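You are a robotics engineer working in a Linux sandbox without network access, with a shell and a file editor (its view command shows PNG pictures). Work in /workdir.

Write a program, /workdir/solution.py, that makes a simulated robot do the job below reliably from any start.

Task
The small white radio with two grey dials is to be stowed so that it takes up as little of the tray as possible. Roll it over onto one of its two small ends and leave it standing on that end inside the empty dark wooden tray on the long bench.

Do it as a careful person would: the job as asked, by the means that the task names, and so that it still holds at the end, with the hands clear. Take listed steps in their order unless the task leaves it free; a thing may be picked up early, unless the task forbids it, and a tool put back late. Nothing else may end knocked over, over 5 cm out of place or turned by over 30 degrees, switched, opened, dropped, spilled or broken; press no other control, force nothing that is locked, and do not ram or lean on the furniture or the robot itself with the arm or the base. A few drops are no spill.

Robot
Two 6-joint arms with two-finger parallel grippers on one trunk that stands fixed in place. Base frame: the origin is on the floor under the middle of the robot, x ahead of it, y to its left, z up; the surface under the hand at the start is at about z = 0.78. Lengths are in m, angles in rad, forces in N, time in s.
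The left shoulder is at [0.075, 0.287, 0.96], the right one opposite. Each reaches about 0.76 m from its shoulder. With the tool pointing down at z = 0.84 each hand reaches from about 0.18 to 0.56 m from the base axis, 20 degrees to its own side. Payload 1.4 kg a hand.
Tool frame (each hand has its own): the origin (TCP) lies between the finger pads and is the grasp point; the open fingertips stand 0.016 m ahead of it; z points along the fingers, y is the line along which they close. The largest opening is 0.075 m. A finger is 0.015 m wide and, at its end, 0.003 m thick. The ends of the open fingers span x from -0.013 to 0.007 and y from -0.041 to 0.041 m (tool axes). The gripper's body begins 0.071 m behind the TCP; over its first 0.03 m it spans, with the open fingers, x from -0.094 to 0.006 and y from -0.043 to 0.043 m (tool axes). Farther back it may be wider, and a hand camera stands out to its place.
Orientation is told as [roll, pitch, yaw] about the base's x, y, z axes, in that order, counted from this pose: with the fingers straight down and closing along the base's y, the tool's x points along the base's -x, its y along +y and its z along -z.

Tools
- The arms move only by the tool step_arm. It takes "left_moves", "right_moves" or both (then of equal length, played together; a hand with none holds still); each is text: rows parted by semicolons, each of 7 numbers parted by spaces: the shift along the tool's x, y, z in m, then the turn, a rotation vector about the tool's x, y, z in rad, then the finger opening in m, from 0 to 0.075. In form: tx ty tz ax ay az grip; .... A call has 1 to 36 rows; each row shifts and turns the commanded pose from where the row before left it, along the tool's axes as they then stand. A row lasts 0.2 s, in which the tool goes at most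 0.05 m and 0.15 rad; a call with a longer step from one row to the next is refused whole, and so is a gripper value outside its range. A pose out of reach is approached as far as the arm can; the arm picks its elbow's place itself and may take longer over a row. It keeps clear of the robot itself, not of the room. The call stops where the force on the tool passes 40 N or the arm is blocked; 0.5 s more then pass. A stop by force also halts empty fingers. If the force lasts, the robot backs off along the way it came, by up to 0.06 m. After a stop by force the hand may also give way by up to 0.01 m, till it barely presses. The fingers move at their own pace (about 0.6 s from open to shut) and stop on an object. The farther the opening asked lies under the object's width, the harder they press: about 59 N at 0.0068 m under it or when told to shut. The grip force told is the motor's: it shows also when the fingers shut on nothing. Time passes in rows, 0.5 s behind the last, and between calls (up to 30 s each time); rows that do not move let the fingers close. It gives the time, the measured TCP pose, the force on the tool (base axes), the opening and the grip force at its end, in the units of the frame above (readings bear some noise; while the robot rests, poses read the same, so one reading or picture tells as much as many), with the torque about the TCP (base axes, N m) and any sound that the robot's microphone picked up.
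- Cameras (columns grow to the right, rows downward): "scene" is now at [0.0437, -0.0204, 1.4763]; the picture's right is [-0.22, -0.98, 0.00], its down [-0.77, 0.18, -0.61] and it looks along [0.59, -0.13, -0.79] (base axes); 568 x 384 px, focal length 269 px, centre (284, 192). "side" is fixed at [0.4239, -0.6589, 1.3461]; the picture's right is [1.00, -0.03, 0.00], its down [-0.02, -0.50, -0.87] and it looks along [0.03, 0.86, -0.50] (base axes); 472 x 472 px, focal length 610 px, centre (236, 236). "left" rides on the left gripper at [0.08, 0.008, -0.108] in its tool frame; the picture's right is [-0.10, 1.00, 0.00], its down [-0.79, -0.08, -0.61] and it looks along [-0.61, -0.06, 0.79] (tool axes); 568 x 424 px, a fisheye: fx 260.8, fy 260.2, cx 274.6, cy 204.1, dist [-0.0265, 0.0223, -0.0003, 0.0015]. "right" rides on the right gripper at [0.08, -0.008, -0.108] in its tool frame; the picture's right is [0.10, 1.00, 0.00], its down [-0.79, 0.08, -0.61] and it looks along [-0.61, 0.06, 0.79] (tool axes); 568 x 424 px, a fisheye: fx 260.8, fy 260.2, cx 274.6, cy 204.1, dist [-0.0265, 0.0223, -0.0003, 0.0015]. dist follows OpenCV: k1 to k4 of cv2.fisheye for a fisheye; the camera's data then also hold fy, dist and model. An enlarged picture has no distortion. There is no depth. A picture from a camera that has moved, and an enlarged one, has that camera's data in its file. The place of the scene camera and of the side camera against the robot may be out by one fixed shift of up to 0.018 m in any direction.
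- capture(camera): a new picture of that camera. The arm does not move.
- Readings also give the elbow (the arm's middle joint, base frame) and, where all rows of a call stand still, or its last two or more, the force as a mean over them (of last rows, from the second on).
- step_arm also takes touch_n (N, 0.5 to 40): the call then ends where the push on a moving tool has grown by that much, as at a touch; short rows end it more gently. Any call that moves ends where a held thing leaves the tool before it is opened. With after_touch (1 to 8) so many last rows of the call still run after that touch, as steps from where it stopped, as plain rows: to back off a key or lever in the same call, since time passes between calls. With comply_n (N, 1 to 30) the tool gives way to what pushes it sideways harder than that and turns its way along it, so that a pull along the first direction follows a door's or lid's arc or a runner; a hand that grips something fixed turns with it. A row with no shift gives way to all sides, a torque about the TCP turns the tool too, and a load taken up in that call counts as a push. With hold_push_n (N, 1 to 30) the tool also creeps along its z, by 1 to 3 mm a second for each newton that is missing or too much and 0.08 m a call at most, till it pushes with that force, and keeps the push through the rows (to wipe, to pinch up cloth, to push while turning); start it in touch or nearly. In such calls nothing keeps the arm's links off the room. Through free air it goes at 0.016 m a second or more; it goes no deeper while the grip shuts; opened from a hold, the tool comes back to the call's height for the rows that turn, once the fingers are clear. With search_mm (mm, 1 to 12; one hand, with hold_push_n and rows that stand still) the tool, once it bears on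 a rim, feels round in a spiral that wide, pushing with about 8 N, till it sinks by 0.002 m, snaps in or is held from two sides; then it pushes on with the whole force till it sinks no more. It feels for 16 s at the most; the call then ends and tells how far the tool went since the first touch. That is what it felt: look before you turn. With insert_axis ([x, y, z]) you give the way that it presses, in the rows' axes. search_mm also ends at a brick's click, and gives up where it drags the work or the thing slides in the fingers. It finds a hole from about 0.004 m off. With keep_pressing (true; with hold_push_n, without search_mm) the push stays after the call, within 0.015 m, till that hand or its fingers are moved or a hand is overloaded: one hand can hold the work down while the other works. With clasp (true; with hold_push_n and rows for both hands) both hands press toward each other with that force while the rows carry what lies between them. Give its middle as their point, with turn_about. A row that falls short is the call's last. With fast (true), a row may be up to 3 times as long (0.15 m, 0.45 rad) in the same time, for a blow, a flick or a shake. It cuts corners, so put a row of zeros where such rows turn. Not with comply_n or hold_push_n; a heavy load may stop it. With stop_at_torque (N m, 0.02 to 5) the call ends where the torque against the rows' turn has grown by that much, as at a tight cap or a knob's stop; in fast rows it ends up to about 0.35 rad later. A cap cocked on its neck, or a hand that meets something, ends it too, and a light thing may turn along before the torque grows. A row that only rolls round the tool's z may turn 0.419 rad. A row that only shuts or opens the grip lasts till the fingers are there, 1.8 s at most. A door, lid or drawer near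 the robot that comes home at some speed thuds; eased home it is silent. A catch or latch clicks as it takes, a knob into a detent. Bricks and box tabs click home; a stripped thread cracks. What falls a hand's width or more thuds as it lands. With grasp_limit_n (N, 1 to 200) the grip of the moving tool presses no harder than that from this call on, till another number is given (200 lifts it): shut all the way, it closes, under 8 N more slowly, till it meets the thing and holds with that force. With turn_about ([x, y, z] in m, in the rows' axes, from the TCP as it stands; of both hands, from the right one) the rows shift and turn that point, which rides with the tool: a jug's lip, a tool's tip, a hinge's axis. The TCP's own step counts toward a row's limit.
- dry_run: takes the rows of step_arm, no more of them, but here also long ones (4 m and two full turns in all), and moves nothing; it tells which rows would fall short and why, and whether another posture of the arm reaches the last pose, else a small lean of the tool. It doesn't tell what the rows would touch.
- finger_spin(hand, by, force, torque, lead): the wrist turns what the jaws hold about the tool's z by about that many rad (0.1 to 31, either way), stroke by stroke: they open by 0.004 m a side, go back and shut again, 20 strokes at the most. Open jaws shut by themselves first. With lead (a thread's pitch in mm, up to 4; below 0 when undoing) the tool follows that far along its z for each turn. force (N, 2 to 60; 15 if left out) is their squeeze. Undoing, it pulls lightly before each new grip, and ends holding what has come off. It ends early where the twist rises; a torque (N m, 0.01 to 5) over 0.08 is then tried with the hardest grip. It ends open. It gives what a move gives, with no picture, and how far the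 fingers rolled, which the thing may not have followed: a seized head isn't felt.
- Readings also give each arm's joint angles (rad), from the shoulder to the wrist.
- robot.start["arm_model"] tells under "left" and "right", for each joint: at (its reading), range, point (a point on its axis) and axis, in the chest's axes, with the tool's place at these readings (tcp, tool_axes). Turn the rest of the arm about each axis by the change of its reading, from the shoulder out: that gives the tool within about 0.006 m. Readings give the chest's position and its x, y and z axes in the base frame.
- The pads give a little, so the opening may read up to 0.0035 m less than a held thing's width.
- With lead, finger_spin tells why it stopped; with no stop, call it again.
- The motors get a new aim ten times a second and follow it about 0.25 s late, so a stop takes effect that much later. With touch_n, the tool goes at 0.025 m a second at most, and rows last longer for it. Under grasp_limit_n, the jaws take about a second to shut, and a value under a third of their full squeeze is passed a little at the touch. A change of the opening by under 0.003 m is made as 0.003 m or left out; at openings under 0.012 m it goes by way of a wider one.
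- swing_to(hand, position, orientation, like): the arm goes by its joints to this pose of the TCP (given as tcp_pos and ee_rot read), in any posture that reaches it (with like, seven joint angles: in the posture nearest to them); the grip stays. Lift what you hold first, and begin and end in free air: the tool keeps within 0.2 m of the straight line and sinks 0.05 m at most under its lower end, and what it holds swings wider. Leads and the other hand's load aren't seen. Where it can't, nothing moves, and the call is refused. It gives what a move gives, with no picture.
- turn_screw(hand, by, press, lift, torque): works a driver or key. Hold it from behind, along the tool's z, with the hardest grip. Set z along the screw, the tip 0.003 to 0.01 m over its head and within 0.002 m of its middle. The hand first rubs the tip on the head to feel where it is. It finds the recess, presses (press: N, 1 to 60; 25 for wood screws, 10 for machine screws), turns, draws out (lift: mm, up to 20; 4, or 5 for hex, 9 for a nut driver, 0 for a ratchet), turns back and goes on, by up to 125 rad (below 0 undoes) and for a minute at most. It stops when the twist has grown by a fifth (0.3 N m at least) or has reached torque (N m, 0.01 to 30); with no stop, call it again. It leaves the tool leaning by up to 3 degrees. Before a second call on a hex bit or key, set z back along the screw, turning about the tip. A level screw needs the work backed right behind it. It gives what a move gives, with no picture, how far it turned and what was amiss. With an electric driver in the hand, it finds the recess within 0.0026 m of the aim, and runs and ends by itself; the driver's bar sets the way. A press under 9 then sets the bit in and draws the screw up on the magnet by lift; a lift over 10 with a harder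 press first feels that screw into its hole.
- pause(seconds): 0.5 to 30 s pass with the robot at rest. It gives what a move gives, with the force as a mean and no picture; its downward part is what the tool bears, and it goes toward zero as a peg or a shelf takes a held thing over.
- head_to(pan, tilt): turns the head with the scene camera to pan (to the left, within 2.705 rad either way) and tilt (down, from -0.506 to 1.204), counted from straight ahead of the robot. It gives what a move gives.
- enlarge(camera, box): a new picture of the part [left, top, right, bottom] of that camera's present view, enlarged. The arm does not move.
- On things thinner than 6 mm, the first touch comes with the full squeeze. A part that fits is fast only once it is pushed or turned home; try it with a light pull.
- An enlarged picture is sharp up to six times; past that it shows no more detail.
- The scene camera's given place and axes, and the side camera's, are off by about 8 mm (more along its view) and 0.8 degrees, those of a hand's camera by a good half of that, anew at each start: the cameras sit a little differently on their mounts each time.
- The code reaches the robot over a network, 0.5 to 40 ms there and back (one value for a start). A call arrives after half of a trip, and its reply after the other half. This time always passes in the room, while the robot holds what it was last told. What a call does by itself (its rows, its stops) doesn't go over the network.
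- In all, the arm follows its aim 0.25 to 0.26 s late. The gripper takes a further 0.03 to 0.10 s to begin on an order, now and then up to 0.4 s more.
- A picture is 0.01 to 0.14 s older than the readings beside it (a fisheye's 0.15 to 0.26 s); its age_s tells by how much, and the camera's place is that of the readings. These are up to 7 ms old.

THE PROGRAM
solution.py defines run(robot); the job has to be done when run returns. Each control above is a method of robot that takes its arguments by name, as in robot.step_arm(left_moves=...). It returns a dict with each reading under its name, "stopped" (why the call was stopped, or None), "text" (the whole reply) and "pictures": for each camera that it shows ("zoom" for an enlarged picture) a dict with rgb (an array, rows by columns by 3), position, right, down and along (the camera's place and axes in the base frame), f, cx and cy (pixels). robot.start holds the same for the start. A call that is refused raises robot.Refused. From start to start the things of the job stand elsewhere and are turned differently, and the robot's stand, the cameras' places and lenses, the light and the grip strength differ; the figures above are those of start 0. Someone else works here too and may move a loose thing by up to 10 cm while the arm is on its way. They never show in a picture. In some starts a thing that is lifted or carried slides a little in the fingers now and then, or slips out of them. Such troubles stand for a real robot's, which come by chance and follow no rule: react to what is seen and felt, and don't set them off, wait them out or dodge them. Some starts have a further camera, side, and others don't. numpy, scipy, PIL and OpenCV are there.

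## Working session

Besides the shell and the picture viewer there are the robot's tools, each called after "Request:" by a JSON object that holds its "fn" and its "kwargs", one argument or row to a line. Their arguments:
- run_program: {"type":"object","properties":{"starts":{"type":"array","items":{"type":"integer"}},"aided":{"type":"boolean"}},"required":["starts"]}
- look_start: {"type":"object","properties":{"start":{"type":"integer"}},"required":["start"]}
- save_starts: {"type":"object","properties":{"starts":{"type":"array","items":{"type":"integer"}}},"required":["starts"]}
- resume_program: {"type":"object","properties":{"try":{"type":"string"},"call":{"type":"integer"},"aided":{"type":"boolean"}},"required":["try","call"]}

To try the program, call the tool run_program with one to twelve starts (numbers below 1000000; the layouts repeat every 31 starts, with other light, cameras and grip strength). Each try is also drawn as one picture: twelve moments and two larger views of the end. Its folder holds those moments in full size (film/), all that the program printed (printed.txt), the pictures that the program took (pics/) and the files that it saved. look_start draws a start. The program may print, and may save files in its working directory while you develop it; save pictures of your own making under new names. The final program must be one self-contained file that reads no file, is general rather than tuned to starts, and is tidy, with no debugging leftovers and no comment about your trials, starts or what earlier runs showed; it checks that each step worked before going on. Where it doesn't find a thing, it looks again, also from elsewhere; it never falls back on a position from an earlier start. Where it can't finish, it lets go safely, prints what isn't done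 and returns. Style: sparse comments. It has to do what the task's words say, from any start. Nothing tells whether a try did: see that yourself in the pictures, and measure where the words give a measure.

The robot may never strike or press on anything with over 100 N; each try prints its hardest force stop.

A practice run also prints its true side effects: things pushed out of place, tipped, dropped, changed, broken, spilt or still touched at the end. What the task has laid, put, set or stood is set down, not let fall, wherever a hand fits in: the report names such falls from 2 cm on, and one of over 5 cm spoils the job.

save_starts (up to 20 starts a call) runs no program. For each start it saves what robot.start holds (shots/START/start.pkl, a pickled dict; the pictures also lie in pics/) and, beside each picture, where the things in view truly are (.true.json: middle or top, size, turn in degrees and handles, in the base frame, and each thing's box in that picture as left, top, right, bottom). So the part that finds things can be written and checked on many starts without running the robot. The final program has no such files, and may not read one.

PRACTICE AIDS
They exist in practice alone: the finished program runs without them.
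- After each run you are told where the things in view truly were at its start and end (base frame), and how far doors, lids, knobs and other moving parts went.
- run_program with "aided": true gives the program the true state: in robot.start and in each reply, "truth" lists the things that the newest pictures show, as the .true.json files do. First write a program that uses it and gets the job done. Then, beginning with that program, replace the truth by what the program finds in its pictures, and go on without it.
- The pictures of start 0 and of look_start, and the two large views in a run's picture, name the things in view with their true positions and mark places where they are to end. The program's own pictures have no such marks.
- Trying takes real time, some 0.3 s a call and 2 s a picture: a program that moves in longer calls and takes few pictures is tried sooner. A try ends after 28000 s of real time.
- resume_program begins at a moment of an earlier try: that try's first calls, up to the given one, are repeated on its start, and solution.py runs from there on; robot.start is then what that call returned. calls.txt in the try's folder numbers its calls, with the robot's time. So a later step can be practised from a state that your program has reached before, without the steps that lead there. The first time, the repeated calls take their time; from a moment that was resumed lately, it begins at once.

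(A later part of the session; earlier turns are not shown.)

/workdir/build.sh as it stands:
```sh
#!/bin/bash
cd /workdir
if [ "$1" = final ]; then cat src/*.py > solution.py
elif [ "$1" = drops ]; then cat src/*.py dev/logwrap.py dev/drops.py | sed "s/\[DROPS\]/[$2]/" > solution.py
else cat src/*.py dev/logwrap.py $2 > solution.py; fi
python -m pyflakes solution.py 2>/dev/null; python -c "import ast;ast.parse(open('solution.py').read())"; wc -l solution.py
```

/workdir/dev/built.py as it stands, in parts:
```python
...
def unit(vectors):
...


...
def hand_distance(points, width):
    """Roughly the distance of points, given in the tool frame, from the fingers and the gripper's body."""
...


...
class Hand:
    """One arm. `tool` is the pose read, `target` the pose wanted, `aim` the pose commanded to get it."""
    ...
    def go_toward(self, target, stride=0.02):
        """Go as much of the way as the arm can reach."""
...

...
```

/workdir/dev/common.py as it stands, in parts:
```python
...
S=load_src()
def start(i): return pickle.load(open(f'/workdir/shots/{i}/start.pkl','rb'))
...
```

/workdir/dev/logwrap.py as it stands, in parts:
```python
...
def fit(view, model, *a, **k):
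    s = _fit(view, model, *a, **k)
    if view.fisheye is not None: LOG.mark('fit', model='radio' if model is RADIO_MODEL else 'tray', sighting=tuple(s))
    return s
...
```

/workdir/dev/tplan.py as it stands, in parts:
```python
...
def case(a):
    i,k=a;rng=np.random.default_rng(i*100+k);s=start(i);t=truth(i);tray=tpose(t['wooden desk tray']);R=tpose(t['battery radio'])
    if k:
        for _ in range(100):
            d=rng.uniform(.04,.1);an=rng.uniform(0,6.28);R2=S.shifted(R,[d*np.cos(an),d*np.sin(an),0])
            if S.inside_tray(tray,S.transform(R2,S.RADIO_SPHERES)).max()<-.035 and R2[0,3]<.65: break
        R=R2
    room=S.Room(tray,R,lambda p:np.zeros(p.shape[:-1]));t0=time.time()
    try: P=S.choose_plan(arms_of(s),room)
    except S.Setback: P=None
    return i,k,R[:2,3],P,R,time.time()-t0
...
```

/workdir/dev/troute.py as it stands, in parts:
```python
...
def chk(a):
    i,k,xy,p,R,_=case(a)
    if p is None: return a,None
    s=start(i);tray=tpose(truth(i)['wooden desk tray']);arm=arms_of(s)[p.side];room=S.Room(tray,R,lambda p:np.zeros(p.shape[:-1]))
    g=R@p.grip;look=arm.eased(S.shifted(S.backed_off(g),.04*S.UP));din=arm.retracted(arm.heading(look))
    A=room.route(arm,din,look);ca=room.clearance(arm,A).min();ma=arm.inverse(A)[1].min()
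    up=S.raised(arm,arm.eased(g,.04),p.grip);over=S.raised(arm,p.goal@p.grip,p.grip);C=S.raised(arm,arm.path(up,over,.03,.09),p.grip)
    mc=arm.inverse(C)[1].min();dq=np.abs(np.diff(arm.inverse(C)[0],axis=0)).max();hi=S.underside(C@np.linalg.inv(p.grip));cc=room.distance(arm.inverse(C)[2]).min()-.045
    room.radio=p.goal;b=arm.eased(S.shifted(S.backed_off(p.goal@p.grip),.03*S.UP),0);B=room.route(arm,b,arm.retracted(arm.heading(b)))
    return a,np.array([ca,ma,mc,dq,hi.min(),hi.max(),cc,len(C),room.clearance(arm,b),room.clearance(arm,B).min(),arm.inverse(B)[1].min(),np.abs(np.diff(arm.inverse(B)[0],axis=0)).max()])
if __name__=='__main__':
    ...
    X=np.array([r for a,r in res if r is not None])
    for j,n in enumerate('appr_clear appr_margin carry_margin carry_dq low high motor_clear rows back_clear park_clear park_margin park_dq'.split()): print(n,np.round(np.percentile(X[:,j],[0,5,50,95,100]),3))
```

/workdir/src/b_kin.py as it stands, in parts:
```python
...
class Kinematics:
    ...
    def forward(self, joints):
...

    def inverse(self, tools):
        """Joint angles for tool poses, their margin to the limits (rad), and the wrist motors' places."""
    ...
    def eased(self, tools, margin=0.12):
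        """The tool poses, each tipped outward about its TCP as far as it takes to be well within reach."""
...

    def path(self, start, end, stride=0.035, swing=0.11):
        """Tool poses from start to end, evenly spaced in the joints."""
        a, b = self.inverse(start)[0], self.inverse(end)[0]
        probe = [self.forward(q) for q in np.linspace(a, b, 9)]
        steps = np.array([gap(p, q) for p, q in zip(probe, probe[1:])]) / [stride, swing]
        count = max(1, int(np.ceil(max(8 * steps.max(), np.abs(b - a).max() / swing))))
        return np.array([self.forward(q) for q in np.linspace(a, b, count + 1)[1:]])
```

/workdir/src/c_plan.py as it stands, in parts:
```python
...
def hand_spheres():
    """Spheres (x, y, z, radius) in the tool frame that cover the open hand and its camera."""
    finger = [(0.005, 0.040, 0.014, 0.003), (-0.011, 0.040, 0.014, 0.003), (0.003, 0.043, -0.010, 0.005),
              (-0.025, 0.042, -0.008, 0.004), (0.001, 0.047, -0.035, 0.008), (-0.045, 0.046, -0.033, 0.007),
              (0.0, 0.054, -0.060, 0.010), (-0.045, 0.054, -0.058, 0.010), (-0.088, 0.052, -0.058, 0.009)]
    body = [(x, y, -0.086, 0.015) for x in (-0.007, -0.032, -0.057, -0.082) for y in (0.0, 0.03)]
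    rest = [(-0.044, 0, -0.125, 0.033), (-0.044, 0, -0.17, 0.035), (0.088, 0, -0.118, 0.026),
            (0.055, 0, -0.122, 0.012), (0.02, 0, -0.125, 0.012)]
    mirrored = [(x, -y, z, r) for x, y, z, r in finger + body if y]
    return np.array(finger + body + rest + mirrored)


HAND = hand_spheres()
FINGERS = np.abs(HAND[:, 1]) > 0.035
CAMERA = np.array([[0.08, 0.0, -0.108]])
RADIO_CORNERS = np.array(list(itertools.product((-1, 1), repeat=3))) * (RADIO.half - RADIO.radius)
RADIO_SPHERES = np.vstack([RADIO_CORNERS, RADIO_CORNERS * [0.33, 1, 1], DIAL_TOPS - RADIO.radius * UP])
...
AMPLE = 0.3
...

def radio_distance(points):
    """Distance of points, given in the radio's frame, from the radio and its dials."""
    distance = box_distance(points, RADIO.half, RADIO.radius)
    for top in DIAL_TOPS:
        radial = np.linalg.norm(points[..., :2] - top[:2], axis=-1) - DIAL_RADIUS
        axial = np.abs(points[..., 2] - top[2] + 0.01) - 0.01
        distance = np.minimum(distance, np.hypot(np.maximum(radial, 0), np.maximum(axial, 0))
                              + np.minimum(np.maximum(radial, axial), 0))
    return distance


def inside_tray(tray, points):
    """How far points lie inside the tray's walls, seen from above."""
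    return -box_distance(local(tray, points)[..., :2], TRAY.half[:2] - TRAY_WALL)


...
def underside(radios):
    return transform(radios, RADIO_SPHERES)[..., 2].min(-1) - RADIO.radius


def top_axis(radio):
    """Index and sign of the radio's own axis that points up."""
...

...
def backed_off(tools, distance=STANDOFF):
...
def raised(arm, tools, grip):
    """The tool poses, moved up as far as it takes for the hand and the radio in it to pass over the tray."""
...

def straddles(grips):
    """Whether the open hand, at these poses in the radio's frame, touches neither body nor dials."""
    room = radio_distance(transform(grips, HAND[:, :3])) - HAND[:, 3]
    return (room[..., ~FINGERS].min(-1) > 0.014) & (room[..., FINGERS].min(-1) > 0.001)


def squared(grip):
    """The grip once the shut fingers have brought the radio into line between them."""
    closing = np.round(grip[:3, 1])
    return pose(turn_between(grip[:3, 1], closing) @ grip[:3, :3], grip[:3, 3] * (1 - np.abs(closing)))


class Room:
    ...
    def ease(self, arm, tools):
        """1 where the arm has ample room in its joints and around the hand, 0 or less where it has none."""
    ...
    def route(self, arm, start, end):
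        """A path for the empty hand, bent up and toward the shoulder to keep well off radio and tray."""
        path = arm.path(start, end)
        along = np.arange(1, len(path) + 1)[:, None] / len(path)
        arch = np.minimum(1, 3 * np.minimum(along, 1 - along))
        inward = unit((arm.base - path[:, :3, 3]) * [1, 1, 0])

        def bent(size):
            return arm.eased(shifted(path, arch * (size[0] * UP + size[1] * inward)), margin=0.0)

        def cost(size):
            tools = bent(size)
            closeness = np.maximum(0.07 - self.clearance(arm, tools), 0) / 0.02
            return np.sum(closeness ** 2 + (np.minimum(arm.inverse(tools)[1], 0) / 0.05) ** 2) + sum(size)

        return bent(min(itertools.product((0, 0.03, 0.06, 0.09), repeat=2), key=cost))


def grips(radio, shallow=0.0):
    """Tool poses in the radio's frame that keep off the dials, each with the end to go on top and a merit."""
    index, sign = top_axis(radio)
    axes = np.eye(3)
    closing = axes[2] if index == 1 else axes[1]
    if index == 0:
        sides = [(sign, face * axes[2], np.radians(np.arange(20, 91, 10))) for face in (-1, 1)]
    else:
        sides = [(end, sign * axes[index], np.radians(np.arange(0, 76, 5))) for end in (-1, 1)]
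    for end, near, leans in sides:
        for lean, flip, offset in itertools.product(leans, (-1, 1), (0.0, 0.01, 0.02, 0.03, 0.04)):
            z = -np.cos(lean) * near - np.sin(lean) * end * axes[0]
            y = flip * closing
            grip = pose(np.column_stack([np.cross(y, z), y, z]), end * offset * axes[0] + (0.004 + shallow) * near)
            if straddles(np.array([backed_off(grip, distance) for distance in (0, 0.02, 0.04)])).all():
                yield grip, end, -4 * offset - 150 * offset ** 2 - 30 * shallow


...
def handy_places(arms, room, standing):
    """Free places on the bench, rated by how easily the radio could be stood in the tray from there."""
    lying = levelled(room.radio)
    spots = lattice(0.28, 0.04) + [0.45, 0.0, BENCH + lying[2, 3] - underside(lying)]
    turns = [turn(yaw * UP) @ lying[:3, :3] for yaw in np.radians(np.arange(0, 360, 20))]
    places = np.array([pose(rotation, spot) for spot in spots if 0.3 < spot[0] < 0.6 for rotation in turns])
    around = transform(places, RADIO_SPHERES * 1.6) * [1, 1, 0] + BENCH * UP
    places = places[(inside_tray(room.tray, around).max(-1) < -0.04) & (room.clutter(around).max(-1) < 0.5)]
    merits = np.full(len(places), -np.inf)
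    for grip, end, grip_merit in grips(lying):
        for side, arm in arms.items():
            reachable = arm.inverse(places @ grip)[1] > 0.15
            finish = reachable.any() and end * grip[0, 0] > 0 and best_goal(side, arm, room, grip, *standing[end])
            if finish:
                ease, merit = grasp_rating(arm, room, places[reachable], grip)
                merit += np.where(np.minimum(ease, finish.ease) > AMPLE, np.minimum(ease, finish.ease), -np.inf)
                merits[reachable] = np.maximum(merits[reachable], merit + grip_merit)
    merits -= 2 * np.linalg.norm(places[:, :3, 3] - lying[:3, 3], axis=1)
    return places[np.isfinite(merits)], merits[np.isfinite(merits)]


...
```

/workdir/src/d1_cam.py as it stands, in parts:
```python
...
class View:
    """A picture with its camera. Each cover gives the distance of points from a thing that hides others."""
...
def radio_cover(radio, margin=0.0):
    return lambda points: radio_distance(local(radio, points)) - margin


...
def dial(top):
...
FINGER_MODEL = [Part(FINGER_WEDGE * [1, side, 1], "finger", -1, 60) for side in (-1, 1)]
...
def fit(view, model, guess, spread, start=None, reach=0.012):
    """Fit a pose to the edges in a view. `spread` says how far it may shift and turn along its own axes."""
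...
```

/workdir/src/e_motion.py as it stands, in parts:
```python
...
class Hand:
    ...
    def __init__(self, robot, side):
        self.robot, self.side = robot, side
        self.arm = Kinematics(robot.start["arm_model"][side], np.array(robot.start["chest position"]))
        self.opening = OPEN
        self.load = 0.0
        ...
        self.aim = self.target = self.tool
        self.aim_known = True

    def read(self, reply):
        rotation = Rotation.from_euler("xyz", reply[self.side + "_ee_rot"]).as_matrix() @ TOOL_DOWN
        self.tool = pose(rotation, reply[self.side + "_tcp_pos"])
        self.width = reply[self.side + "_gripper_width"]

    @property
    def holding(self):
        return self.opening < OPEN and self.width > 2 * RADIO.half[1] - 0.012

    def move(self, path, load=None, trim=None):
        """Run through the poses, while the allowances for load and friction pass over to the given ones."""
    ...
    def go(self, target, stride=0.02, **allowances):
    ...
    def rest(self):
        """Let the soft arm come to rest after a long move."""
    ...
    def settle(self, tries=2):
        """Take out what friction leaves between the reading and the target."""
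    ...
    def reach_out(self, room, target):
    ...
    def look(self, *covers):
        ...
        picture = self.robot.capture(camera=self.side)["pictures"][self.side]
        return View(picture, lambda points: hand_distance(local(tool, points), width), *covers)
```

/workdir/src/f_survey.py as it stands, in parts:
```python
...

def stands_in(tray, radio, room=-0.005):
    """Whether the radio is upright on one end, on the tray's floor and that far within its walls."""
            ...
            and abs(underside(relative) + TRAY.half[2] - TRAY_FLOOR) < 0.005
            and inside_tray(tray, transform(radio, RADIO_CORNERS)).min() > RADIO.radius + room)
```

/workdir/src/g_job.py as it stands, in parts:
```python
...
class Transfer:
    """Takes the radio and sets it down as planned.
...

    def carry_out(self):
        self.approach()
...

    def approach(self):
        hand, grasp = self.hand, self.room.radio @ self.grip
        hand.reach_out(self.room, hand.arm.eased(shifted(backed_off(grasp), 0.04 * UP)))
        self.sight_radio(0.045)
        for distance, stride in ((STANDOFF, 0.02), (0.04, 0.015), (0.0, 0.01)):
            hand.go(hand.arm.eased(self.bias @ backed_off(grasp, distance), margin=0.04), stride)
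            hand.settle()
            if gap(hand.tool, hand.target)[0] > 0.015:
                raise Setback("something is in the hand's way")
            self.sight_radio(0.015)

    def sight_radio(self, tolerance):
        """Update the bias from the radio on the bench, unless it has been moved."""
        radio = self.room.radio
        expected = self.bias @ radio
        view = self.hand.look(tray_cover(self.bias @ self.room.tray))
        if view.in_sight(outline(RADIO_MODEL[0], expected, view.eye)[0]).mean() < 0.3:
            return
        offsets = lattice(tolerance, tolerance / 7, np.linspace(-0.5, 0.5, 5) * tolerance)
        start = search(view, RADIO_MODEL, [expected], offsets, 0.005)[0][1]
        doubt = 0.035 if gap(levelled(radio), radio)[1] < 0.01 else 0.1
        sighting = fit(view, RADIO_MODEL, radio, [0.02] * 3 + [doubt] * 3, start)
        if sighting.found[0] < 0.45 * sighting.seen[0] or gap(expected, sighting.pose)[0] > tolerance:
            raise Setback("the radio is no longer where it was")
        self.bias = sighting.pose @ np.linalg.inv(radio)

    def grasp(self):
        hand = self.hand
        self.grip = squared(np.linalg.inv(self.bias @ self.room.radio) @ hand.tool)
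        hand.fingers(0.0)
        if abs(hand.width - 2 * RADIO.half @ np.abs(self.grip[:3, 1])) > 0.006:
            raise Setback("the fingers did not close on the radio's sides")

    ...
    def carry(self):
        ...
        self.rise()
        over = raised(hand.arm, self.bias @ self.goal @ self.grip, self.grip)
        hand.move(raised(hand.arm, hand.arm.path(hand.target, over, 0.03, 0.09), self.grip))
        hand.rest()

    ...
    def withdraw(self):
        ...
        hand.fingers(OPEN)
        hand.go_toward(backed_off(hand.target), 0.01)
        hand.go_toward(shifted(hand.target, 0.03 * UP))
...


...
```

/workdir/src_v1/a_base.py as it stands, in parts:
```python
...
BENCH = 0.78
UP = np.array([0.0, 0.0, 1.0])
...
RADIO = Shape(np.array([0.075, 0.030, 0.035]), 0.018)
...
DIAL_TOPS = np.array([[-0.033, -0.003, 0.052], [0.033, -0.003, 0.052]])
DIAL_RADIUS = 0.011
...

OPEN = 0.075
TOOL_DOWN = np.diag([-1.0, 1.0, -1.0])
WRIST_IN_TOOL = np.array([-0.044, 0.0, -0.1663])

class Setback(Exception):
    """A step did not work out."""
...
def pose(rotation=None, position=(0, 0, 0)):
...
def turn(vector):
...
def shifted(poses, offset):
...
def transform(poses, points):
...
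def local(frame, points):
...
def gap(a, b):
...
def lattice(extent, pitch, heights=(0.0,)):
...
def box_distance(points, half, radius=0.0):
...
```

```bash
cd /workdir && python - <<'EOF'
def sub(f,a,b):
    s=open(f).read(); assert s.count(a)==1,(f,a,s.count(a)); open(f,'w').write(s.replace(a,b))
def between(f,a,b,new):
    s=open(f).read(); i=s.index(a); j=s.index(b,i) if b else len(s); open(f,'w').write(s[:i]+new+s[j:])
between('src/b_kin.py','    def path(self',None,'''    def path(self, *waypoints):
        """Tool poses that lead through the waypoints, evenly spaced in the joints."""
        joints = self.inverse(np.array(waypoints))[0]
        poses = []
        for a, b in zip(joints, joints[1:]):
            probe = [self.forward(q) for q in np.linspace(a, b, 5)]
            steps = np.array([gap(p, q) for p, q in zip(probe, probe[1:])]) / [0.032, 0.11]
            count = max(1, int(np.ceil(max(4 * steps.max(), np.abs(b - a).max() / 0.1))))
            poses += [self.forward(q) for q in np.linspace(a, b, count + 1)[1:]]
        return np.array(poses)
''')
f='src/c_plan.py'
between(f,'    finger = [(0.005','    body = [','''    edges = [((0.004, 0.040, 0.014, 0.003), (0.0, 0.053, -0.060, 0.010)),
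             ((-0.008, 0.040, 0.014, 0.003), (-0.084, 0.052, -0.058, 0.009))]
    finger = [tuple(sphere) for tip, root in edges for sphere in np.linspace(tip, root, 6)]
    finger.append((-0.045, 0.054, -0.058, 0.010))
''')
between(f,'RADIO_CORNERS = ','MOUNT = ','''RADIO_CORNERS = np.array(list(itertools.product((-1, 1), repeat=3))) * RADIO.half
RADIO_EXTENT = np.vstack([RADIO_CORNERS, *(DIAL_TOPS + [0, side * DIAL_RADIUS, 0] for side in (-1, 1))])
''')
between(f,'def radio_distance','def inside_tray','''def dial_distance(points):
    """Distance of points, given in the radio's frame, from the nearer dial."""
    radial = np.hypot(np.abs(points[..., 0]) - DIAL_TOPS[1, 0], points[..., 1] - DIAL_TOPS[1, 1]) - DIAL_RADIUS
    axial = np.abs(points[..., 2] - DIAL_TOPS[1, 2] + 0.01) - 0.01
    return np.hypot(np.maximum(radial, 0), np.maximum(axial, 0)) + np.minimum(np.maximum(radial, axial), 0)


def radio_distance(points, rounding=0.0):
    return np.minimum(box_distance(points, RADIO.half, rounding), dial_distance(points))


''')
sub(f,'transform(radios, RADIO_SPHERES)[..., 2].min(-1) - RADIO.radius','transform(radios, RADIO_EXTENT)[..., 2].min(-1)')
between(f,'def straddles','def squared','''def straddles(grips):
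    """Whether the open hand, at these poses in the radio's frame, touches neither body nor dials."""
    spheres = transform(grips, HAND[:, :3])
    body, dials = box_distance(spheres, RADIO.half) - HAND[:, 3], dial_distance(spheres) - HAND[:, 3]
    return np.all((body > np.where(FINGERS, 0.001, 0.012)) & (dials > np.where(FINGERS, 0.004, 0.014)), axis=-1)


''')
sub(f,'transform(places, RADIO_SPHERES * 1.6)','transform(places, lattice(1, 0.5) * RADIO.half[0] * [1.2, 0.7, 0] @ flat)')
sub(f,'''    around = transform''','''    flat = np.eye(3)[[0, 1, 2] if top_axis(lying)[0] == 2 else [0, 2, 1] if top_axis(lying)[0] == 1 else [1, 2, 0]]
    around = transform''')
between(f,'    flat = np.eye(3)[[0','    places = places[(inside','''    around = transform(places, np.vstack([RADIO_CORNERS * 1.2, RADIO_CORNERS * [0.4, 1.4, 1.4]]))
    around[..., 2] = BENCH
''')
sub(f,'''

def grips(radio''','''
    def carry_route(self, arm, start, end, grip):
        """A path over the tray's rim for the loaded hand: across first, then turned above its end."""
        turning = np.concatenate([start[None], arm.path(start, raised(arm, end, grip))])
        centres = transform(turning, np.linalg.inv(grip)[None, :3, 3])[:, 0] - arm.base
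        headings = np.arctan2(centres[:, 1], centres[:, 0])
        turning[:, :3, :3] = turn(np.outer(headings[-1] - headings, UP)) @ turning[:, :3, :3]
        turning = shifted(turning, (end @ np.linalg.inv(grip) - turning @ np.linalg.inv(grip))[:, :3, 3])
        turning = raised(arm, turning, grip)
        first = max(np.flatnonzero(self.ease(arm, turning[:-1]) < AMPLE) + 1, default=0)
        return raised(arm, arm.path(start, *turning[first:-1:4], turning[-1]), grip)


def hooking(grasp, radio, side):
    """Poses that lead the fingers past sides with little room to spare.

    The hand is canted, lays the lower finger against its side of the radio and then straightens as it goes in."""
    index, sign = top_axis(radio)
    up, across = sign * radio[:3, index], side * grasp[:3, 1]
    tips = backed_off(grasp, -FINGERTIP)
    steepness = -grasp[:3, 2] @ up
    tips = backed_off(tips, (RADIO.half[index] + 0.002 - (tips - radio)[:3, 3] @ up) / steepness)
    canted = pose(turn(0.25 * np.cross(up, across)) @ tips[:3, :3], tips[:3, 3])
    return backed_off(np.array([shifted(canted, 0.009 * across + 0.025 * up), shifted(canted, 0.009 * across),
                                shifted(canted, -0.007 * across),
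                                shifted(backed_off(tips, -0.012 / steepness), -0.006 * across)]), FINGERTIP)


def grips(radio''')
sub('src/a_base.py','OPEN = 0.075\n','OPEN = 0.075\nFINGERTIP = 0.016\n')
sub('src/d1_cam.py','radio_distance(local(radio, points)) - margin','radio_distance(local(radio, points), RADIO.radius) - margin')
sub('src/f_survey.py','.min() > RADIO.radius + room)','.min() > room)')
sub('src/f_survey.py','room=-0.005):','room=-0.008):')

f='src/e_motion.py'
sub(f,'''        self.aim_known = True

''','''        self.aim_known = True
        # The camera sits a little to one side on its mount; the fingers in its picture show by how much.
        fingers = fit(View(robot.start["pictures"][side]), FINGER_MODEL, self.tool, [0.005] * 3 + [1e-4] * 3, reach=0.015)
        self.camera_slip = local(self.tool, fingers.pose[:3, 3])[1] * (fingers.found.min() > 0.25)

''')
sub(f,'''hand_distance(local(tool, points), width), *covers)''','''hand_distance(local(tool, points), width), *covers,
                    correction=-self.camera_slip * tool[:3, 1])''')

f='src/g_job.py'
between(f,'    def approach','    def sight_radio','''    def approach(self):
        hand, grasp = self.hand, self.room.radio @ self.grip
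        hand.reach_out(self.room, hand.arm.eased(shifted(backed_off(grasp), 0.04 * UP)))
        self.sight_radio(0.045)
        self.advance(backed_off(grasp), 0.02)
        if OPEN - self.span < 0.01:
            self.hook_in(grasp)
        else:
            self.advance(backed_off(grasp, 0.055), 0.015)
        self.advance(grasp, 0.01)

    def advance(self, tool, stride):
        hand = self.hand
        hand.go(hand.arm.eased(self.bias @ tool, margin=0.04), stride)
        hand.settle()
        if gap(hand.tool, hand.target)[0] > 0.012:
            raise Setback("something is in the hand's way")
        self.sight_radio(0.015)

    def hook_in(self, grasp):
        hand = self.hand
        above, *rest = max((hooking(grasp, self.room.radio, side) for side in (-1, 1)),
                           key=lambda tools: self.room.ease(hand.arm, tools).min())
        self.advance(above, 0.015)
        for tool in rest:
            hand.go(hand.arm.eased(self.bias @ tool, margin=0.0), 0.005)
        if (hand.tool - hand.target)[2, 3] > 0.008:
            raise Setback("a finger has landed on the radio")

''')
sub(f,'''abs(hand.width - 2 * RADIO.half @ np.abs(self.grip[:3, 1])) > 0.006''','abs(hand.width - self.span) > 0.006')
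sub(f,'''    def carry_out(self):''','''    @property
    def span(self):
        return 2 * RADIO.half @ np.abs(self.grip[:3, 1])

    def carry_out(self):''')
between(f,'        over = raised(hand.arm','        hand.rest()','''        hand.move(self.room.carry_route(hand.arm, hand.target, self.bias @ self.goal @ self.grip, self.grip))
''')
sub('dev/logwrap.py',"    if view.fisheye is not None: LOG","    if view.fisheye is not None and model is not FINGER_MODEL: LOG")
sub('dev/tplan.py','S.transform(R2,S.RADIO_SPHERES)).max()<-.035','S.transform(R2,S.RADIO_CORNERS)).max()<-.02')
sub('dev/troute.py',"over=S.raised(arm,p.goal@p.grip,p.grip);C=S.raised(arm,arm.path(up,over,.03,.09),p.grip)","C=room.carry_route(arm,up,p.goal@p.grip,p.grip);RC=C@np.linalg.inv(p.grip);k=np.argmax(np.linalg.norm(RC[:,:2,3]-p.goal[:2,3],axis=1)<.02)")
sub('dev/troute.py',"    return a,np.array([ca,","    return a,np.array([np.degrees(np.arcsin(np.abs(C[:,2,1]).max())),np.degrees(np.arccos(RC[k,2,2])),ca,")
sub('dev/troute.py',"'appr_clear","'closing_tilt tilt_on_arrival appr_clear")
EOF
cd dev && time python troute.py
```

```text
closing_tilt [ 6.448 13.086 32.825 51.013 53.927]
tilt_on_arrival [ 0.002  0.003  0.01  15.357 21.77 ]
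appr_clear [0.044 0.049 0.054 0.06  0.068]
appr_margin [-0.007 -0.006  0.123  0.161  0.176]
carry_margin [0.112 0.114 0.206 0.415 0.448]
carry_dq [0.063 0.071 0.091 0.099 0.105]
low [0.88 0.88 0.88 0.88 0.88]
high [0.88  0.88  0.887 0.915 0.952]
motor_clear [0.119 0.135 0.178 0.203 0.258]
rows [16.  29.  37.  49.4 54. ]
back_clear [0.027 0.027 0.03  0.036 0.059]
park_clear [0.035 0.039 0.05  0.059 0.069]
park_margin [-0.008 -0.008 -0.007 -0.003  0.101]
park_dq [0.064 0.106 0.13  0.169 0.193]
real	0m48.240s
user	1m30.463s
sys	0m4.715s
```

```bash
cd /workdir && python - <<'EOF'
def sub(f,a,b):
    s=open(f).read(); assert s.count(a)==1,(f,a,s.count(a)); open(f,'w').write(s.replace(a,b))
def between(f,a,b,new):
    s=open(f).read(); i=s.index(a); j=s.index(b,i) if b else len(s); open(f,'w').write(s[:i]+new+s[j:])
f='src/c_plan.py'
between(f,'    def carry_route','def hooking','''    def carry_route(self, arm, start, end, grip):
        """A path over the tray's rim for the loaded hand: across first, then rolled over above its end."""
        radio = np.linalg.inv(grip)
        turning = np.concatenate([start[None], arm.path(start, raised(arm, end, grip))])
        centres = (turning @ radio)[:, :3, 3] - arm.base
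        headings = np.arctan2(centres[:, 1], centres[:, 0])
        turning[:, :3, :3] = turn(np.outer(headings[-1] - headings, UP)) @ turning[:, :3, :3]
        closing = turning[:, :3, 1]
        cants = np.arcsin(closing[:, 2:]) * unit(np.cross(UP, closing)) * (np.arange(len(turning))[::-1, None] > 0)
        for share in (1.0, 0.7, 0.4, 0.0):
            tools = turning.copy()
            tools[:, :3, :3] = turn(share * cants) @ turning[:, :3, :3]
            tools = raised(arm, shifted(tools, (end @ radio - tools @ radio)[:, :3, 3]), grip)
            awkward = np.flatnonzero(self.ease(arm, tools[:-1]) < AMPLE)
            if np.all(awkward == np.arange(len(awkward))):
                break
        first = max(awkward + 1, default=0)
        return raised(arm, arm.path(start, *tools[first:-1:4], tools[-1]), grip)


''')
sub(f,'''        return bent(min(itertools.product((0, 0.03, 0.06, 0.09), repeat=2), key=cost))''','''        return arm.path(start, *bent(min(itertools.product((0, 0.03, 0.06, 0.09), repeat=2), key=cost))[::-3][::-1])''')
EOF
cd dev && time python troute.py
```

```text
closing_tilt [ 1.085  4.346 22.455 40.654 47.666]
tilt_on_arrival [ 0.002  0.003  0.01  12.575 20.358]
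appr_clear [0.044 0.049 0.054 0.06  0.068]
appr_margin [0.    0.    0.129 0.161 0.176]
carry_margin [0.112 0.112 0.119 0.159 0.433]
carry_dq [0.082 0.088 0.098 0.104 0.106]
low [0.88 0.88 0.88 0.88 0.88]
high [0.88  0.882 0.89  0.914 0.952]
motor_clear [0.119 0.135 0.178 0.201 0.258]
rows [16. 29. 41. 54. 58.]
back_clear [0.027 0.027 0.03  0.036 0.059]
park_clear [0.031 0.034 0.043 0.055 0.069]
park_margin [-0.    -0.     0.     0.005  0.101]
park_dq [0.064 0.073 0.091 0.099 0.1  ]
real	0m50.348s
user	1m33.751s
sys	0m5.523s
```

```bash
cd /workdir && python - <<'EOF'
def sub(f,a,b):
    s=open(f).read(); assert s.count(a)==1,(f,a,s.count(a)); open(f,'w').write(s.replace(a,b))
def between(f,a,b,new):
    s=open(f).read(); i=s.index(a); j=s.index(b,i) if b else len(s); open(f,'w').write(s[:i]+new+s[j:])
f='src/c_plan.py'
between(f,'        closing = turning[:, :3, 1]','def hooking','''        turning = raised(arm, shifted(turning, (end @ radio - turning @ radio)[:, :3, 3]), grip)
        first = max(np.flatnonzero(self.ease(arm, turning[:-1]) < AMPLE) + 1, default=0)
        return raised(arm, arm.path(start, *turning[first:-1:4], turning[-1]), grip)


''')
sub('src/g_job.py','hand.go_toward(backed_off(hand.target), 0.01)','hand.go_toward(backed_off(hand.target, 0.1), 0.01)')
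EOF
cat > dev/drops.py <<'EOF'


# ---- development: let the radio go at random moments of the carry
_rng = np.random.default_rng(); _left = [DROPS]
_carry, _move0 = Transfer.carry, Hand.move
_armed = [None]
def _carry_d(self):
    if _left[0] > 0 and abs(self.goal[2, 0]) > 0.9: _armed[0] = self
    try: _carry(self)
    finally: _armed[0] = None
def _move_d(self, path, **k):
    if _armed[0] is None or len(path) < 14: return _move0(self, path, **k)
    n = int(_rng.integers(4, len(path)))
    _left[0] -= 1; _armed[0] = None
    _move0(self, path[:n]); self.load = 0.0; self.fingers(OPEN)
    raise Setback(f"test drop {n}/{len(path)}")
Transfer.carry, Hand.move = _carry_d, _move_d
EOF
./build.sh drops 2
```

```text
1253 solution.py
```

Request:
{"fn": "run_program", "kwargs": {
  "starts": [15,16,17,18,19,20],
  "aided": true
}}

```text
start 15: the program ran to its end; ended at 253 s after 148 calls; force stops 0; side effects: none; picture: runs/016_start15/film.png
truly, at the start (base frame, m): battery radio middle [0.552, -0.102, 0.815], turned -174.0 degrees; wooden desk tray middle [0.371, 0.176, 0.807], turned 167.0 degrees; battery radio tuning dial middle [0.519, -0.102, 0.858], turned to -0.0 degrees (shut 0.0, open 270.0); battery radio volume dial middle [0.585, -0.095, 0.858], turned to -0.0 degrees (shut 0.0, open 240.0); visitor badge middle [0.51, -0.28, 0.78], turned -87.0 degrees
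truly, at the end (base frame, m): battery radio middle [0.396, 0.197, 0.859], turned -25.0 degrees; wooden desk tray middle [0.37, 0.177, 0.807], turned 167.0 degrees; postal scale tare key middle [0.502, -0.495, 0.81], slid to -0.0 (shut 0.0, open 0.002); battery radio tuning dial middle [0.425, 0.164, 0.892], turned to 0.0 degrees (shut 0.0, open 270.0); taxi receipt middle [0.52, 0.38, 0.781], its own corners [[0.48, 0.412, 0.78], [0.475, 0.356, 0.78], [0.56, 0.348, 0.78], [0.565, 0.405, 0.78]], 100% lying open; battery radio volume dial middle [0.425, 0.164, 0.826], turned to 0.1 degrees (shut 0.0, open 240.0); visitor badge middle [0.51, -0.28, 0.78], turned -87.0 degrees; postal scale middle [0.58, -0.44, 0.799], turned -90.0 degrees; top bench drawer near the plant middle [0.438, 0.33, 0.64], slid to 0.0 (shut 0.0, open 0.39)
truly, parts that move: battery radio tuning dial turns from 0 (shut) to 270 (open) degrees: -0 at the start, -0 to -0 on the way, 0 at the end; battery radio volume dial turns from 0 (shut) to 240 (open) degrees: -0 at the start, -0 to 0.1 on the way, 0.1 at the end; top bench drawer near the plant slides from 0 (shut) to 390 (open) mm: 0 at the start, 0 to 0 on the way, 0 at the end; postal scale tare key slides from 0 (shut) to 2 (open) mm: -0 at the start, -0 to -0 on the way, -0 at the end; middle bench drawer near the plant slides from 0 (shut) to 390 (open) mm: 0 at the start, 0 to 0 on the way, 0 at the end
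Setback: the radio is no longer where it was.
Setback: test drop 27/32.
Setback: test drop 30/50.
Done: the radio stands on its end inside the tray.

start 16: the program ran to its end; ended at 265 s after 151 calls; force stops 0; side effects: none; picture: runs/016_start16/film.png
truly, at the start (base frame, m): battery radio middle [0.511, -0.185, 0.815], turned 118.0 degrees; wooden desk tray middle [0.392, 0.102, 0.807], turned 157.0 degrees; battery radio tuning dial middle [0.498, -0.154, 0.858], turned to -0.0 degrees (shut 0.0, open 270.0); battery radio volume dial middle [0.529, -0.213, 0.858], turned to -0.0 degrees (shut 0.0, open 240.0); visitor badge middle [0.51, -0.33, 0.78], turned -87.0 degrees; postal scale tare key middle [0.502, -0.545, 0.81], slid to -0.0 (shut 0.0, open 0.002); postal scale middle [0.58, -0.49, 0.799], turned -90.0 degrees; taxi receipt middle [0.52, 0.33, 0.781], its own corners [[0.48, 0.362, 0.78], [0.475, 0.305, 0.78], [0.56, 0.298, 0.78], [0.565, 0.355, 0.78]], 100% lying open
truly, at the end (base frame, m): battery radio middle [0.398, 0.125, 0.814], turned -121.0 degrees; wooden desk tray middle [0.392, 0.102, 0.807], turned 157.0 degrees; postal scale tare key middle [0.502, -0.545, 0.81], slid to -0.0 (shut 0.0, open 0.002); battery radio volume dial middle [0.377, 0.175, 0.811], turned to 0.0 degrees (shut 0.0, open 240.0); visitor badge middle [0.51, -0.33, 0.78], turned -87.0 degrees; taxi receipt middle [0.52, 0.33, 0.781], its own corners [[0.48, 0.362, 0.78], [0.475, 0.305, 0.78], [0.56, 0.298, 0.78], [0.565, 0.355, 0.78]], 100% lying open; battery radio tuning dial middle [0.343, 0.118, 0.811], turned to 0.0 degrees (shut 0.0, open 270.0); postal scale middle [0.58, -0.49, 0.799], turned -90.0 degrees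; plant leaf middle [0.2, 0.831, 0.917], turned to -0.1 degrees (shut -40.0, open 40.0); top bench drawer near the plant middle [0.438, 0.28, 0.64], slid to 0.0 (shut 0.0, open 0.39)
truly, parts that move: battery radio tuning dial turns from 0 (shut) to 270 (open) degrees: -0 at the start, -0 to -0 on the way, 0 at the end; battery radio volume dial turns from 0 (shut) to 240 (open) degrees: -0 at the start, -0 to -0 on the way, 0 at the end; postal scale tare key slides from 0 (shut) to 2 (open) mm: -0 at the start, -0 to -0 on the way, -0 at the end; plant leaf turns from -40 (shut) to 40 (open) degrees: -0.1 at the start, -0.1 to -0.1 on the way, -0.1 at the end; top bench drawer near the plant slides from 0 (shut) to 390 (open) mm: 0 at the start, 0 to 0 on the way, 0 at the end; middle bench drawer near the plant slides from 0 (shut) to 390 (open) mm: 0 at the start, 0 to 0 on the way, 0 at the end; heavy stapler lever turns from 0 (shut) to 50 (open) degrees: -0 at the start, -0 to -0 on the way, -0 at the end
Setback: the radio is no longer where it was.
Setback: test drop 30/45.
Setback: test drop 5/44.
Setback: the radio is no longer where it was.
Setback: the radio is no longer where it was.
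Setback: the radio is no longer where it was.
Setback: the radio is no longer where it was.
Setback: the radio is no longer where it was.
Not done: the radio is not standing in the tray, because too many attempts have failed.

start 17: the program ran to its end; ended at 146 s after 95 calls; force stops 0; side effects: none; picture: runs/016_start17/film.png
truly, at the start (base frame, m): battery radio middle [0.468, -0.14, 0.815], turned -1.0 degrees; wooden desk tray middle [0.383, 0.143, 0.807], turned -152.0 degrees; postal scale tare key middle [0.502, -0.495, 0.81], slid to -0.0 (shut 0.0, open 0.002); battery radio volume dial middle [0.435, -0.142, 0.858], turned to -0.0 degrees (shut 0.0, open 240.0); battery radio tuning dial middle [0.501, -0.144, 0.858], turned to -0.0 degrees (shut 0.0, open 270.0); postal scale middle [0.58, -0.44, 0.799], turned -90.0 degrees; visitor badge middle [0.51, -0.28, 0.78], turned -87.0 degrees
truly, at the end (base frame, m): battery radio middle [0.384, 0.143, 0.859], turned -106.0 degrees; wooden desk tray middle [0.382, 0.143, 0.807], turned -152.0 degrees; battery radio volume dial middle [0.394, 0.185, 0.892], turned to 0.0 degrees (shut 0.0, open 240.0); postal scale tare key middle [0.502, -0.495, 0.81], slid to -0.0 (shut 0.0, open 0.002); battery radio tuning dial middle [0.394, 0.185, 0.826], turned to 0.0 degrees (shut 0.0, open 270.0); taxi receipt middle [0.52, 0.38, 0.781], its own corners [[0.48, 0.412, 0.78], [0.475, 0.356, 0.78], [0.56, 0.348, 0.78], [0.565, 0.405, 0.78]], 100% lying open; visitor badge middle [0.51, -0.28, 0.78], turned -87.0 degrees; postal scale middle [0.58, -0.44, 0.799], turned -90.0 degrees; top bench drawer near the plant middle [0.438, 0.33, 0.64], slid to 0.0 (shut 0.0, open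 0.39)
truly, parts that move: postal scale tare key slides from 0 (shut) to 2 (open) mm: -0 at the start, -0 to -0 on the way, -0 at the end; battery radio volume dial turns from 0 (shut) to 240 (open) degrees: -0 at the start, -0 to -0 on the way, 0 at the end; battery radio tuning dial turns from 0 (shut) to 270 (open) degrees: -0 at the start, -0 to -0 on the way, 0 at the end; top bench drawer near the plant slides from 0 (shut) to 390 (open) mm: 0 at the start, 0 to 0 on the way, 0 at the end; middle bench drawer near the plant slides from 0 (shut) to 390 (open) mm: 0 at the start, 0 to 0 on the way, 0 at the end
Setback: test drop 13/33.
Setback: test drop 9/20.
Done: the radio stands on its end inside the tray.

start 18: the program ran to its end; ended at 199 s after 129 calls; force stops 0; side effects: none; picture: runs/016_start18/film.png
truly, at the start (base frame, m): battery radio middle [0.484, -0.126, 0.815], turned 90.0 degrees; wooden desk tray middle [0.37, 0.179, 0.807], turned -108.0 degrees; postal scale tare key middle [0.502, -0.495, 0.81], slid to -0.0 (shut 0.0, open 0.002); battery radio tuning dial middle [0.487, -0.093, 0.858], turned to 0.0 degrees (shut 0.0, open 270.0); battery radio volume dial middle [0.487, -0.159, 0.858], turned to 0.0 degrees (shut 0.0, open 240.0); postal scale middle [0.58, -0.44, 0.799], turned -90.0 degrees; visitor badge middle [0.51, -0.28, 0.78], turned -87.0 degrees
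truly, at the end (base frame, m): battery radio middle [0.354, 0.133, 0.859], turned 141.0 degrees; wooden desk tray middle [0.37, 0.179, 0.807], turned -108.0 degrees; battery radio tuning dial middle [0.35, 0.176, 0.892], turned to 0.0 degrees (shut 0.0, open 270.0); battery radio volume dial middle [0.35, 0.176, 0.826], turned to 0.0 degrees (shut 0.0, open 240.0); postal scale tare key middle [0.502, -0.495, 0.81], slid to -0.0 (shut 0.0, open 0.002); taxi receipt middle [0.52, 0.38, 0.781], its own corners [[0.48, 0.412, 0.78], [0.475, 0.355, 0.78], [0.56, 0.348, 0.78], [0.565, 0.405, 0.78]], 100% lying open; visitor badge middle [0.51, -0.28, 0.78], turned -87.0 degrees; postal scale middle [0.58, -0.44, 0.799], turned -90.0 degrees; top bench drawer near the plant middle [0.438, 0.33, 0.64], slid to 0.0 (shut 0.0, open 0.39)
truly, parts that move: postal scale tare key slides from 0 (shut) to 2 (open) mm: -0 at the start, -0 to -0 on the way, -0 at the end; battery radio tuning dial turns from 0 (shut) to 270 (open) degrees: 0 at the start, 0 to 0 on the way, 0 at the end; battery radio volume dial turns from 0 (shut) to 240 (open) degrees: 0 at the start, 0 to 0 on the way, 0 at the end; top bench drawer near the plant slides from 0 (shut) to 390 (open) mm: 0 at the start, 0 to 0 on the way, 0 at the end; label printer print key slides from 0 (shut) to 2 (open) mm: -0 at the start, -0 to -0 on the way, -0 at the end; sharpener crank turns from 0 (shut) to 360 (open) degrees: 0 at the start, 0 to 0 on the way, 0 at the end; label printer lid turns from 0 (shut) to 95 (open) degrees: -0 at the start, -0 to -0 on the way, -0 at the end; middle bench drawer near the plant slides from 0 (shut) to 390 (open) mm: 0 at the start, 0 to 0 on the way, 0 at the end
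Setback: the radio is no longer where it was.
Setback: the radio is no longer where it was.
Setback: test drop 19/46.
Setback: test drop 4/21.
Done: the radio stands on its end inside the tray.

start 19: the program ran to its end; ended at 261 s after 147 calls; force stops 0; side effects: none; picture: runs/016_start19/film.png
truly, at the start (base frame, m): battery radio middle [0.542, -0.13, 0.815], turned 148.0 degrees; wooden desk tray middle [0.385, 0.125, 0.807], turned -18.0 degrees; battery radio tuning dial middle [0.516, -0.11, 0.858], turned to -0.0 degrees (shut 0.0, open 270.0); battery radio volume dial middle [0.572, -0.145, 0.858], turned to -0.0 degrees (shut 0.0, open 240.0); visitor badge middle [0.51, -0.28, 0.78], turned -87.0 degrees
truly, at the end (base frame, m): battery radio middle [0.414, 0.138, 0.859], turned 30.0 degrees; wooden desk tray middle [0.38, 0.124, 0.807], turned -18.0 degrees; postal scale tare key middle [0.502, -0.495, 0.81], slid to -0.0 (shut 0.0, open 0.002); battery radio volume dial middle [0.374, 0.119, 0.892], turned to 0.0 degrees (shut 0.0, open 240.0); taxi receipt middle [0.52, 0.38, 0.781], its own corners [[0.48, 0.412, 0.78], [0.475, 0.356, 0.78], [0.56, 0.348, 0.78], [0.565, 0.405, 0.78]], 100% lying open; battery radio tuning dial middle [0.374, 0.119, 0.826], turned to 0.0 degrees (shut 0.0, open 270.0); visitor badge middle [0.51, -0.28, 0.78], turned -87.0 degrees; postal scale middle [0.58, -0.44, 0.799], turned -90.0 degrees; top bench drawer near the plant middle [0.438, 0.33, 0.64], slid to 0.0 (shut 0.0, open 0.39)
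truly, parts that move: battery radio tuning dial turns from 0 (shut) to 270 (open) degrees: -0 at the start, -0 to -0 on the way, 0 at the end; battery radio volume dial turns from 0 (shut) to 240 (open) degrees: -0 at the start, -0 to -0 on the way, 0 at the end; top bench drawer near the plant slides from 0 (shut) to 390 (open) mm: 0 at the start, 0 to 0 on the way, 0 at the end; postal scale tare key slides from 0 (shut) to 2 (open) mm: -0 at the start, -0 to -0 on the way, -0 at the end; two-hole punch lever turns from 0 (shut) to 50 (open) degrees: -0 at the start, -0 to -0 on the way, -0 at the end; label printer print key slides from 0 (shut) to 2 (open) mm: -0 at the start, -0 to -0 on the way, -0 at the end; middle bench drawer near the plant slides from 0 (shut) to 390 (open) mm: 0 at the start, 0 to 0 on the way, 0 at the end
Setback: the radio is no longer where it was.
Setback: test drop 29/42.
Setback: test drop 12/19.
Done: the radio stands on its end inside the tray.

start 20: the program ran to its end; ended at 147 s after 98 calls; force stops 0; side effects: none; picture: runs/016_start20/film.png
truly, at the start (base frame, m): battery radio middle [0.62, -0.182, 0.815], turned 149.0 degrees; wooden desk tray middle [0.459, 0.079, 0.807], turned -160.0 degrees; battery radio tuning dial middle [0.593, -0.162, 0.858], turned to 0.0 degrees (shut 0.0, open 270.0); battery radio volume dial middle [0.65, -0.196, 0.858], turned to 0.0 degrees (shut 0.0, open 240.0); visitor badge middle [0.56, -0.33, 0.78], turned -87.0 degrees
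truly, at the end (base frame, m): battery radio middle [0.507, 0.094, 0.859], turned -88.0 degrees; wooden desk tray middle [0.459, 0.08, 0.807], turned -160.0 degrees; postal scale tare key middle [0.552, -0.545, 0.81], slid to -0.0 (shut 0.0, open 0.002); visitor badge middle [0.56, -0.33, 0.78], turned -87.0 degrees; taxi receipt middle [0.57, 0.33, 0.781], its own corners [[0.53, 0.362, 0.78], [0.525, 0.306, 0.78], [0.61, 0.298, 0.78], [0.615, 0.355, 0.78]], 100% lying open; plant leaf middle [0.25, 0.831, 0.917], turned to -0.1 degrees (shut -40.0, open 40.0); battery radio tuning dial middle [0.476, 0.064, 0.892], turned to 0.0 degrees (shut 0.0, open 270.0); postal scale middle [0.63, -0.49, 0.799], turned -90.0 degrees; battery radio volume dial middle [0.476, 0.064, 0.826], turned to 0.0 degrees (shut 0.0, open 240.0)
truly, parts that move: battery radio tuning dial turns from 0 (shut) to 270 (open) degrees: 0 at the start, 0 to 0 on the way, 0 at the end; battery radio volume dial turns from 0 (shut) to 240 (open) degrees: 0 at the start, 0 to 0 on the way, 0 at the end; plant leaf turns from -40 (shut) to 40 (open) degrees: -0.1 at the start, -0.1 to -0.1 on the way, -0.1 at the end; postal scale tare key slides from 0 (shut) to 2 (open) mm: -0 at the start, -0 to -0 on the way, -0 at the end; label printer print key slides from 0 (shut) to 2 (open) mm: -0 at the start, -0 to -0 on the way, -0 at the end; label printer lid turns from 0 (shut) to 95 (open) degrees: -0 at the start, -0 to -0 on the way, -0 at the end; two-hole punch lever turns from 0 (shut) to 50 (open) degrees: -0 at the start, -0 to -0 on the way, -0 at the end; top bench drawer near the plant slides from 0 (shut) to 390 (open) mm: 0 at the start, 0 to 0 on the way, 0 at the end
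Setback: test drop 17/33.
Setback: test drop 7/24.
Done: the radio stands on its end inside the tray.
```

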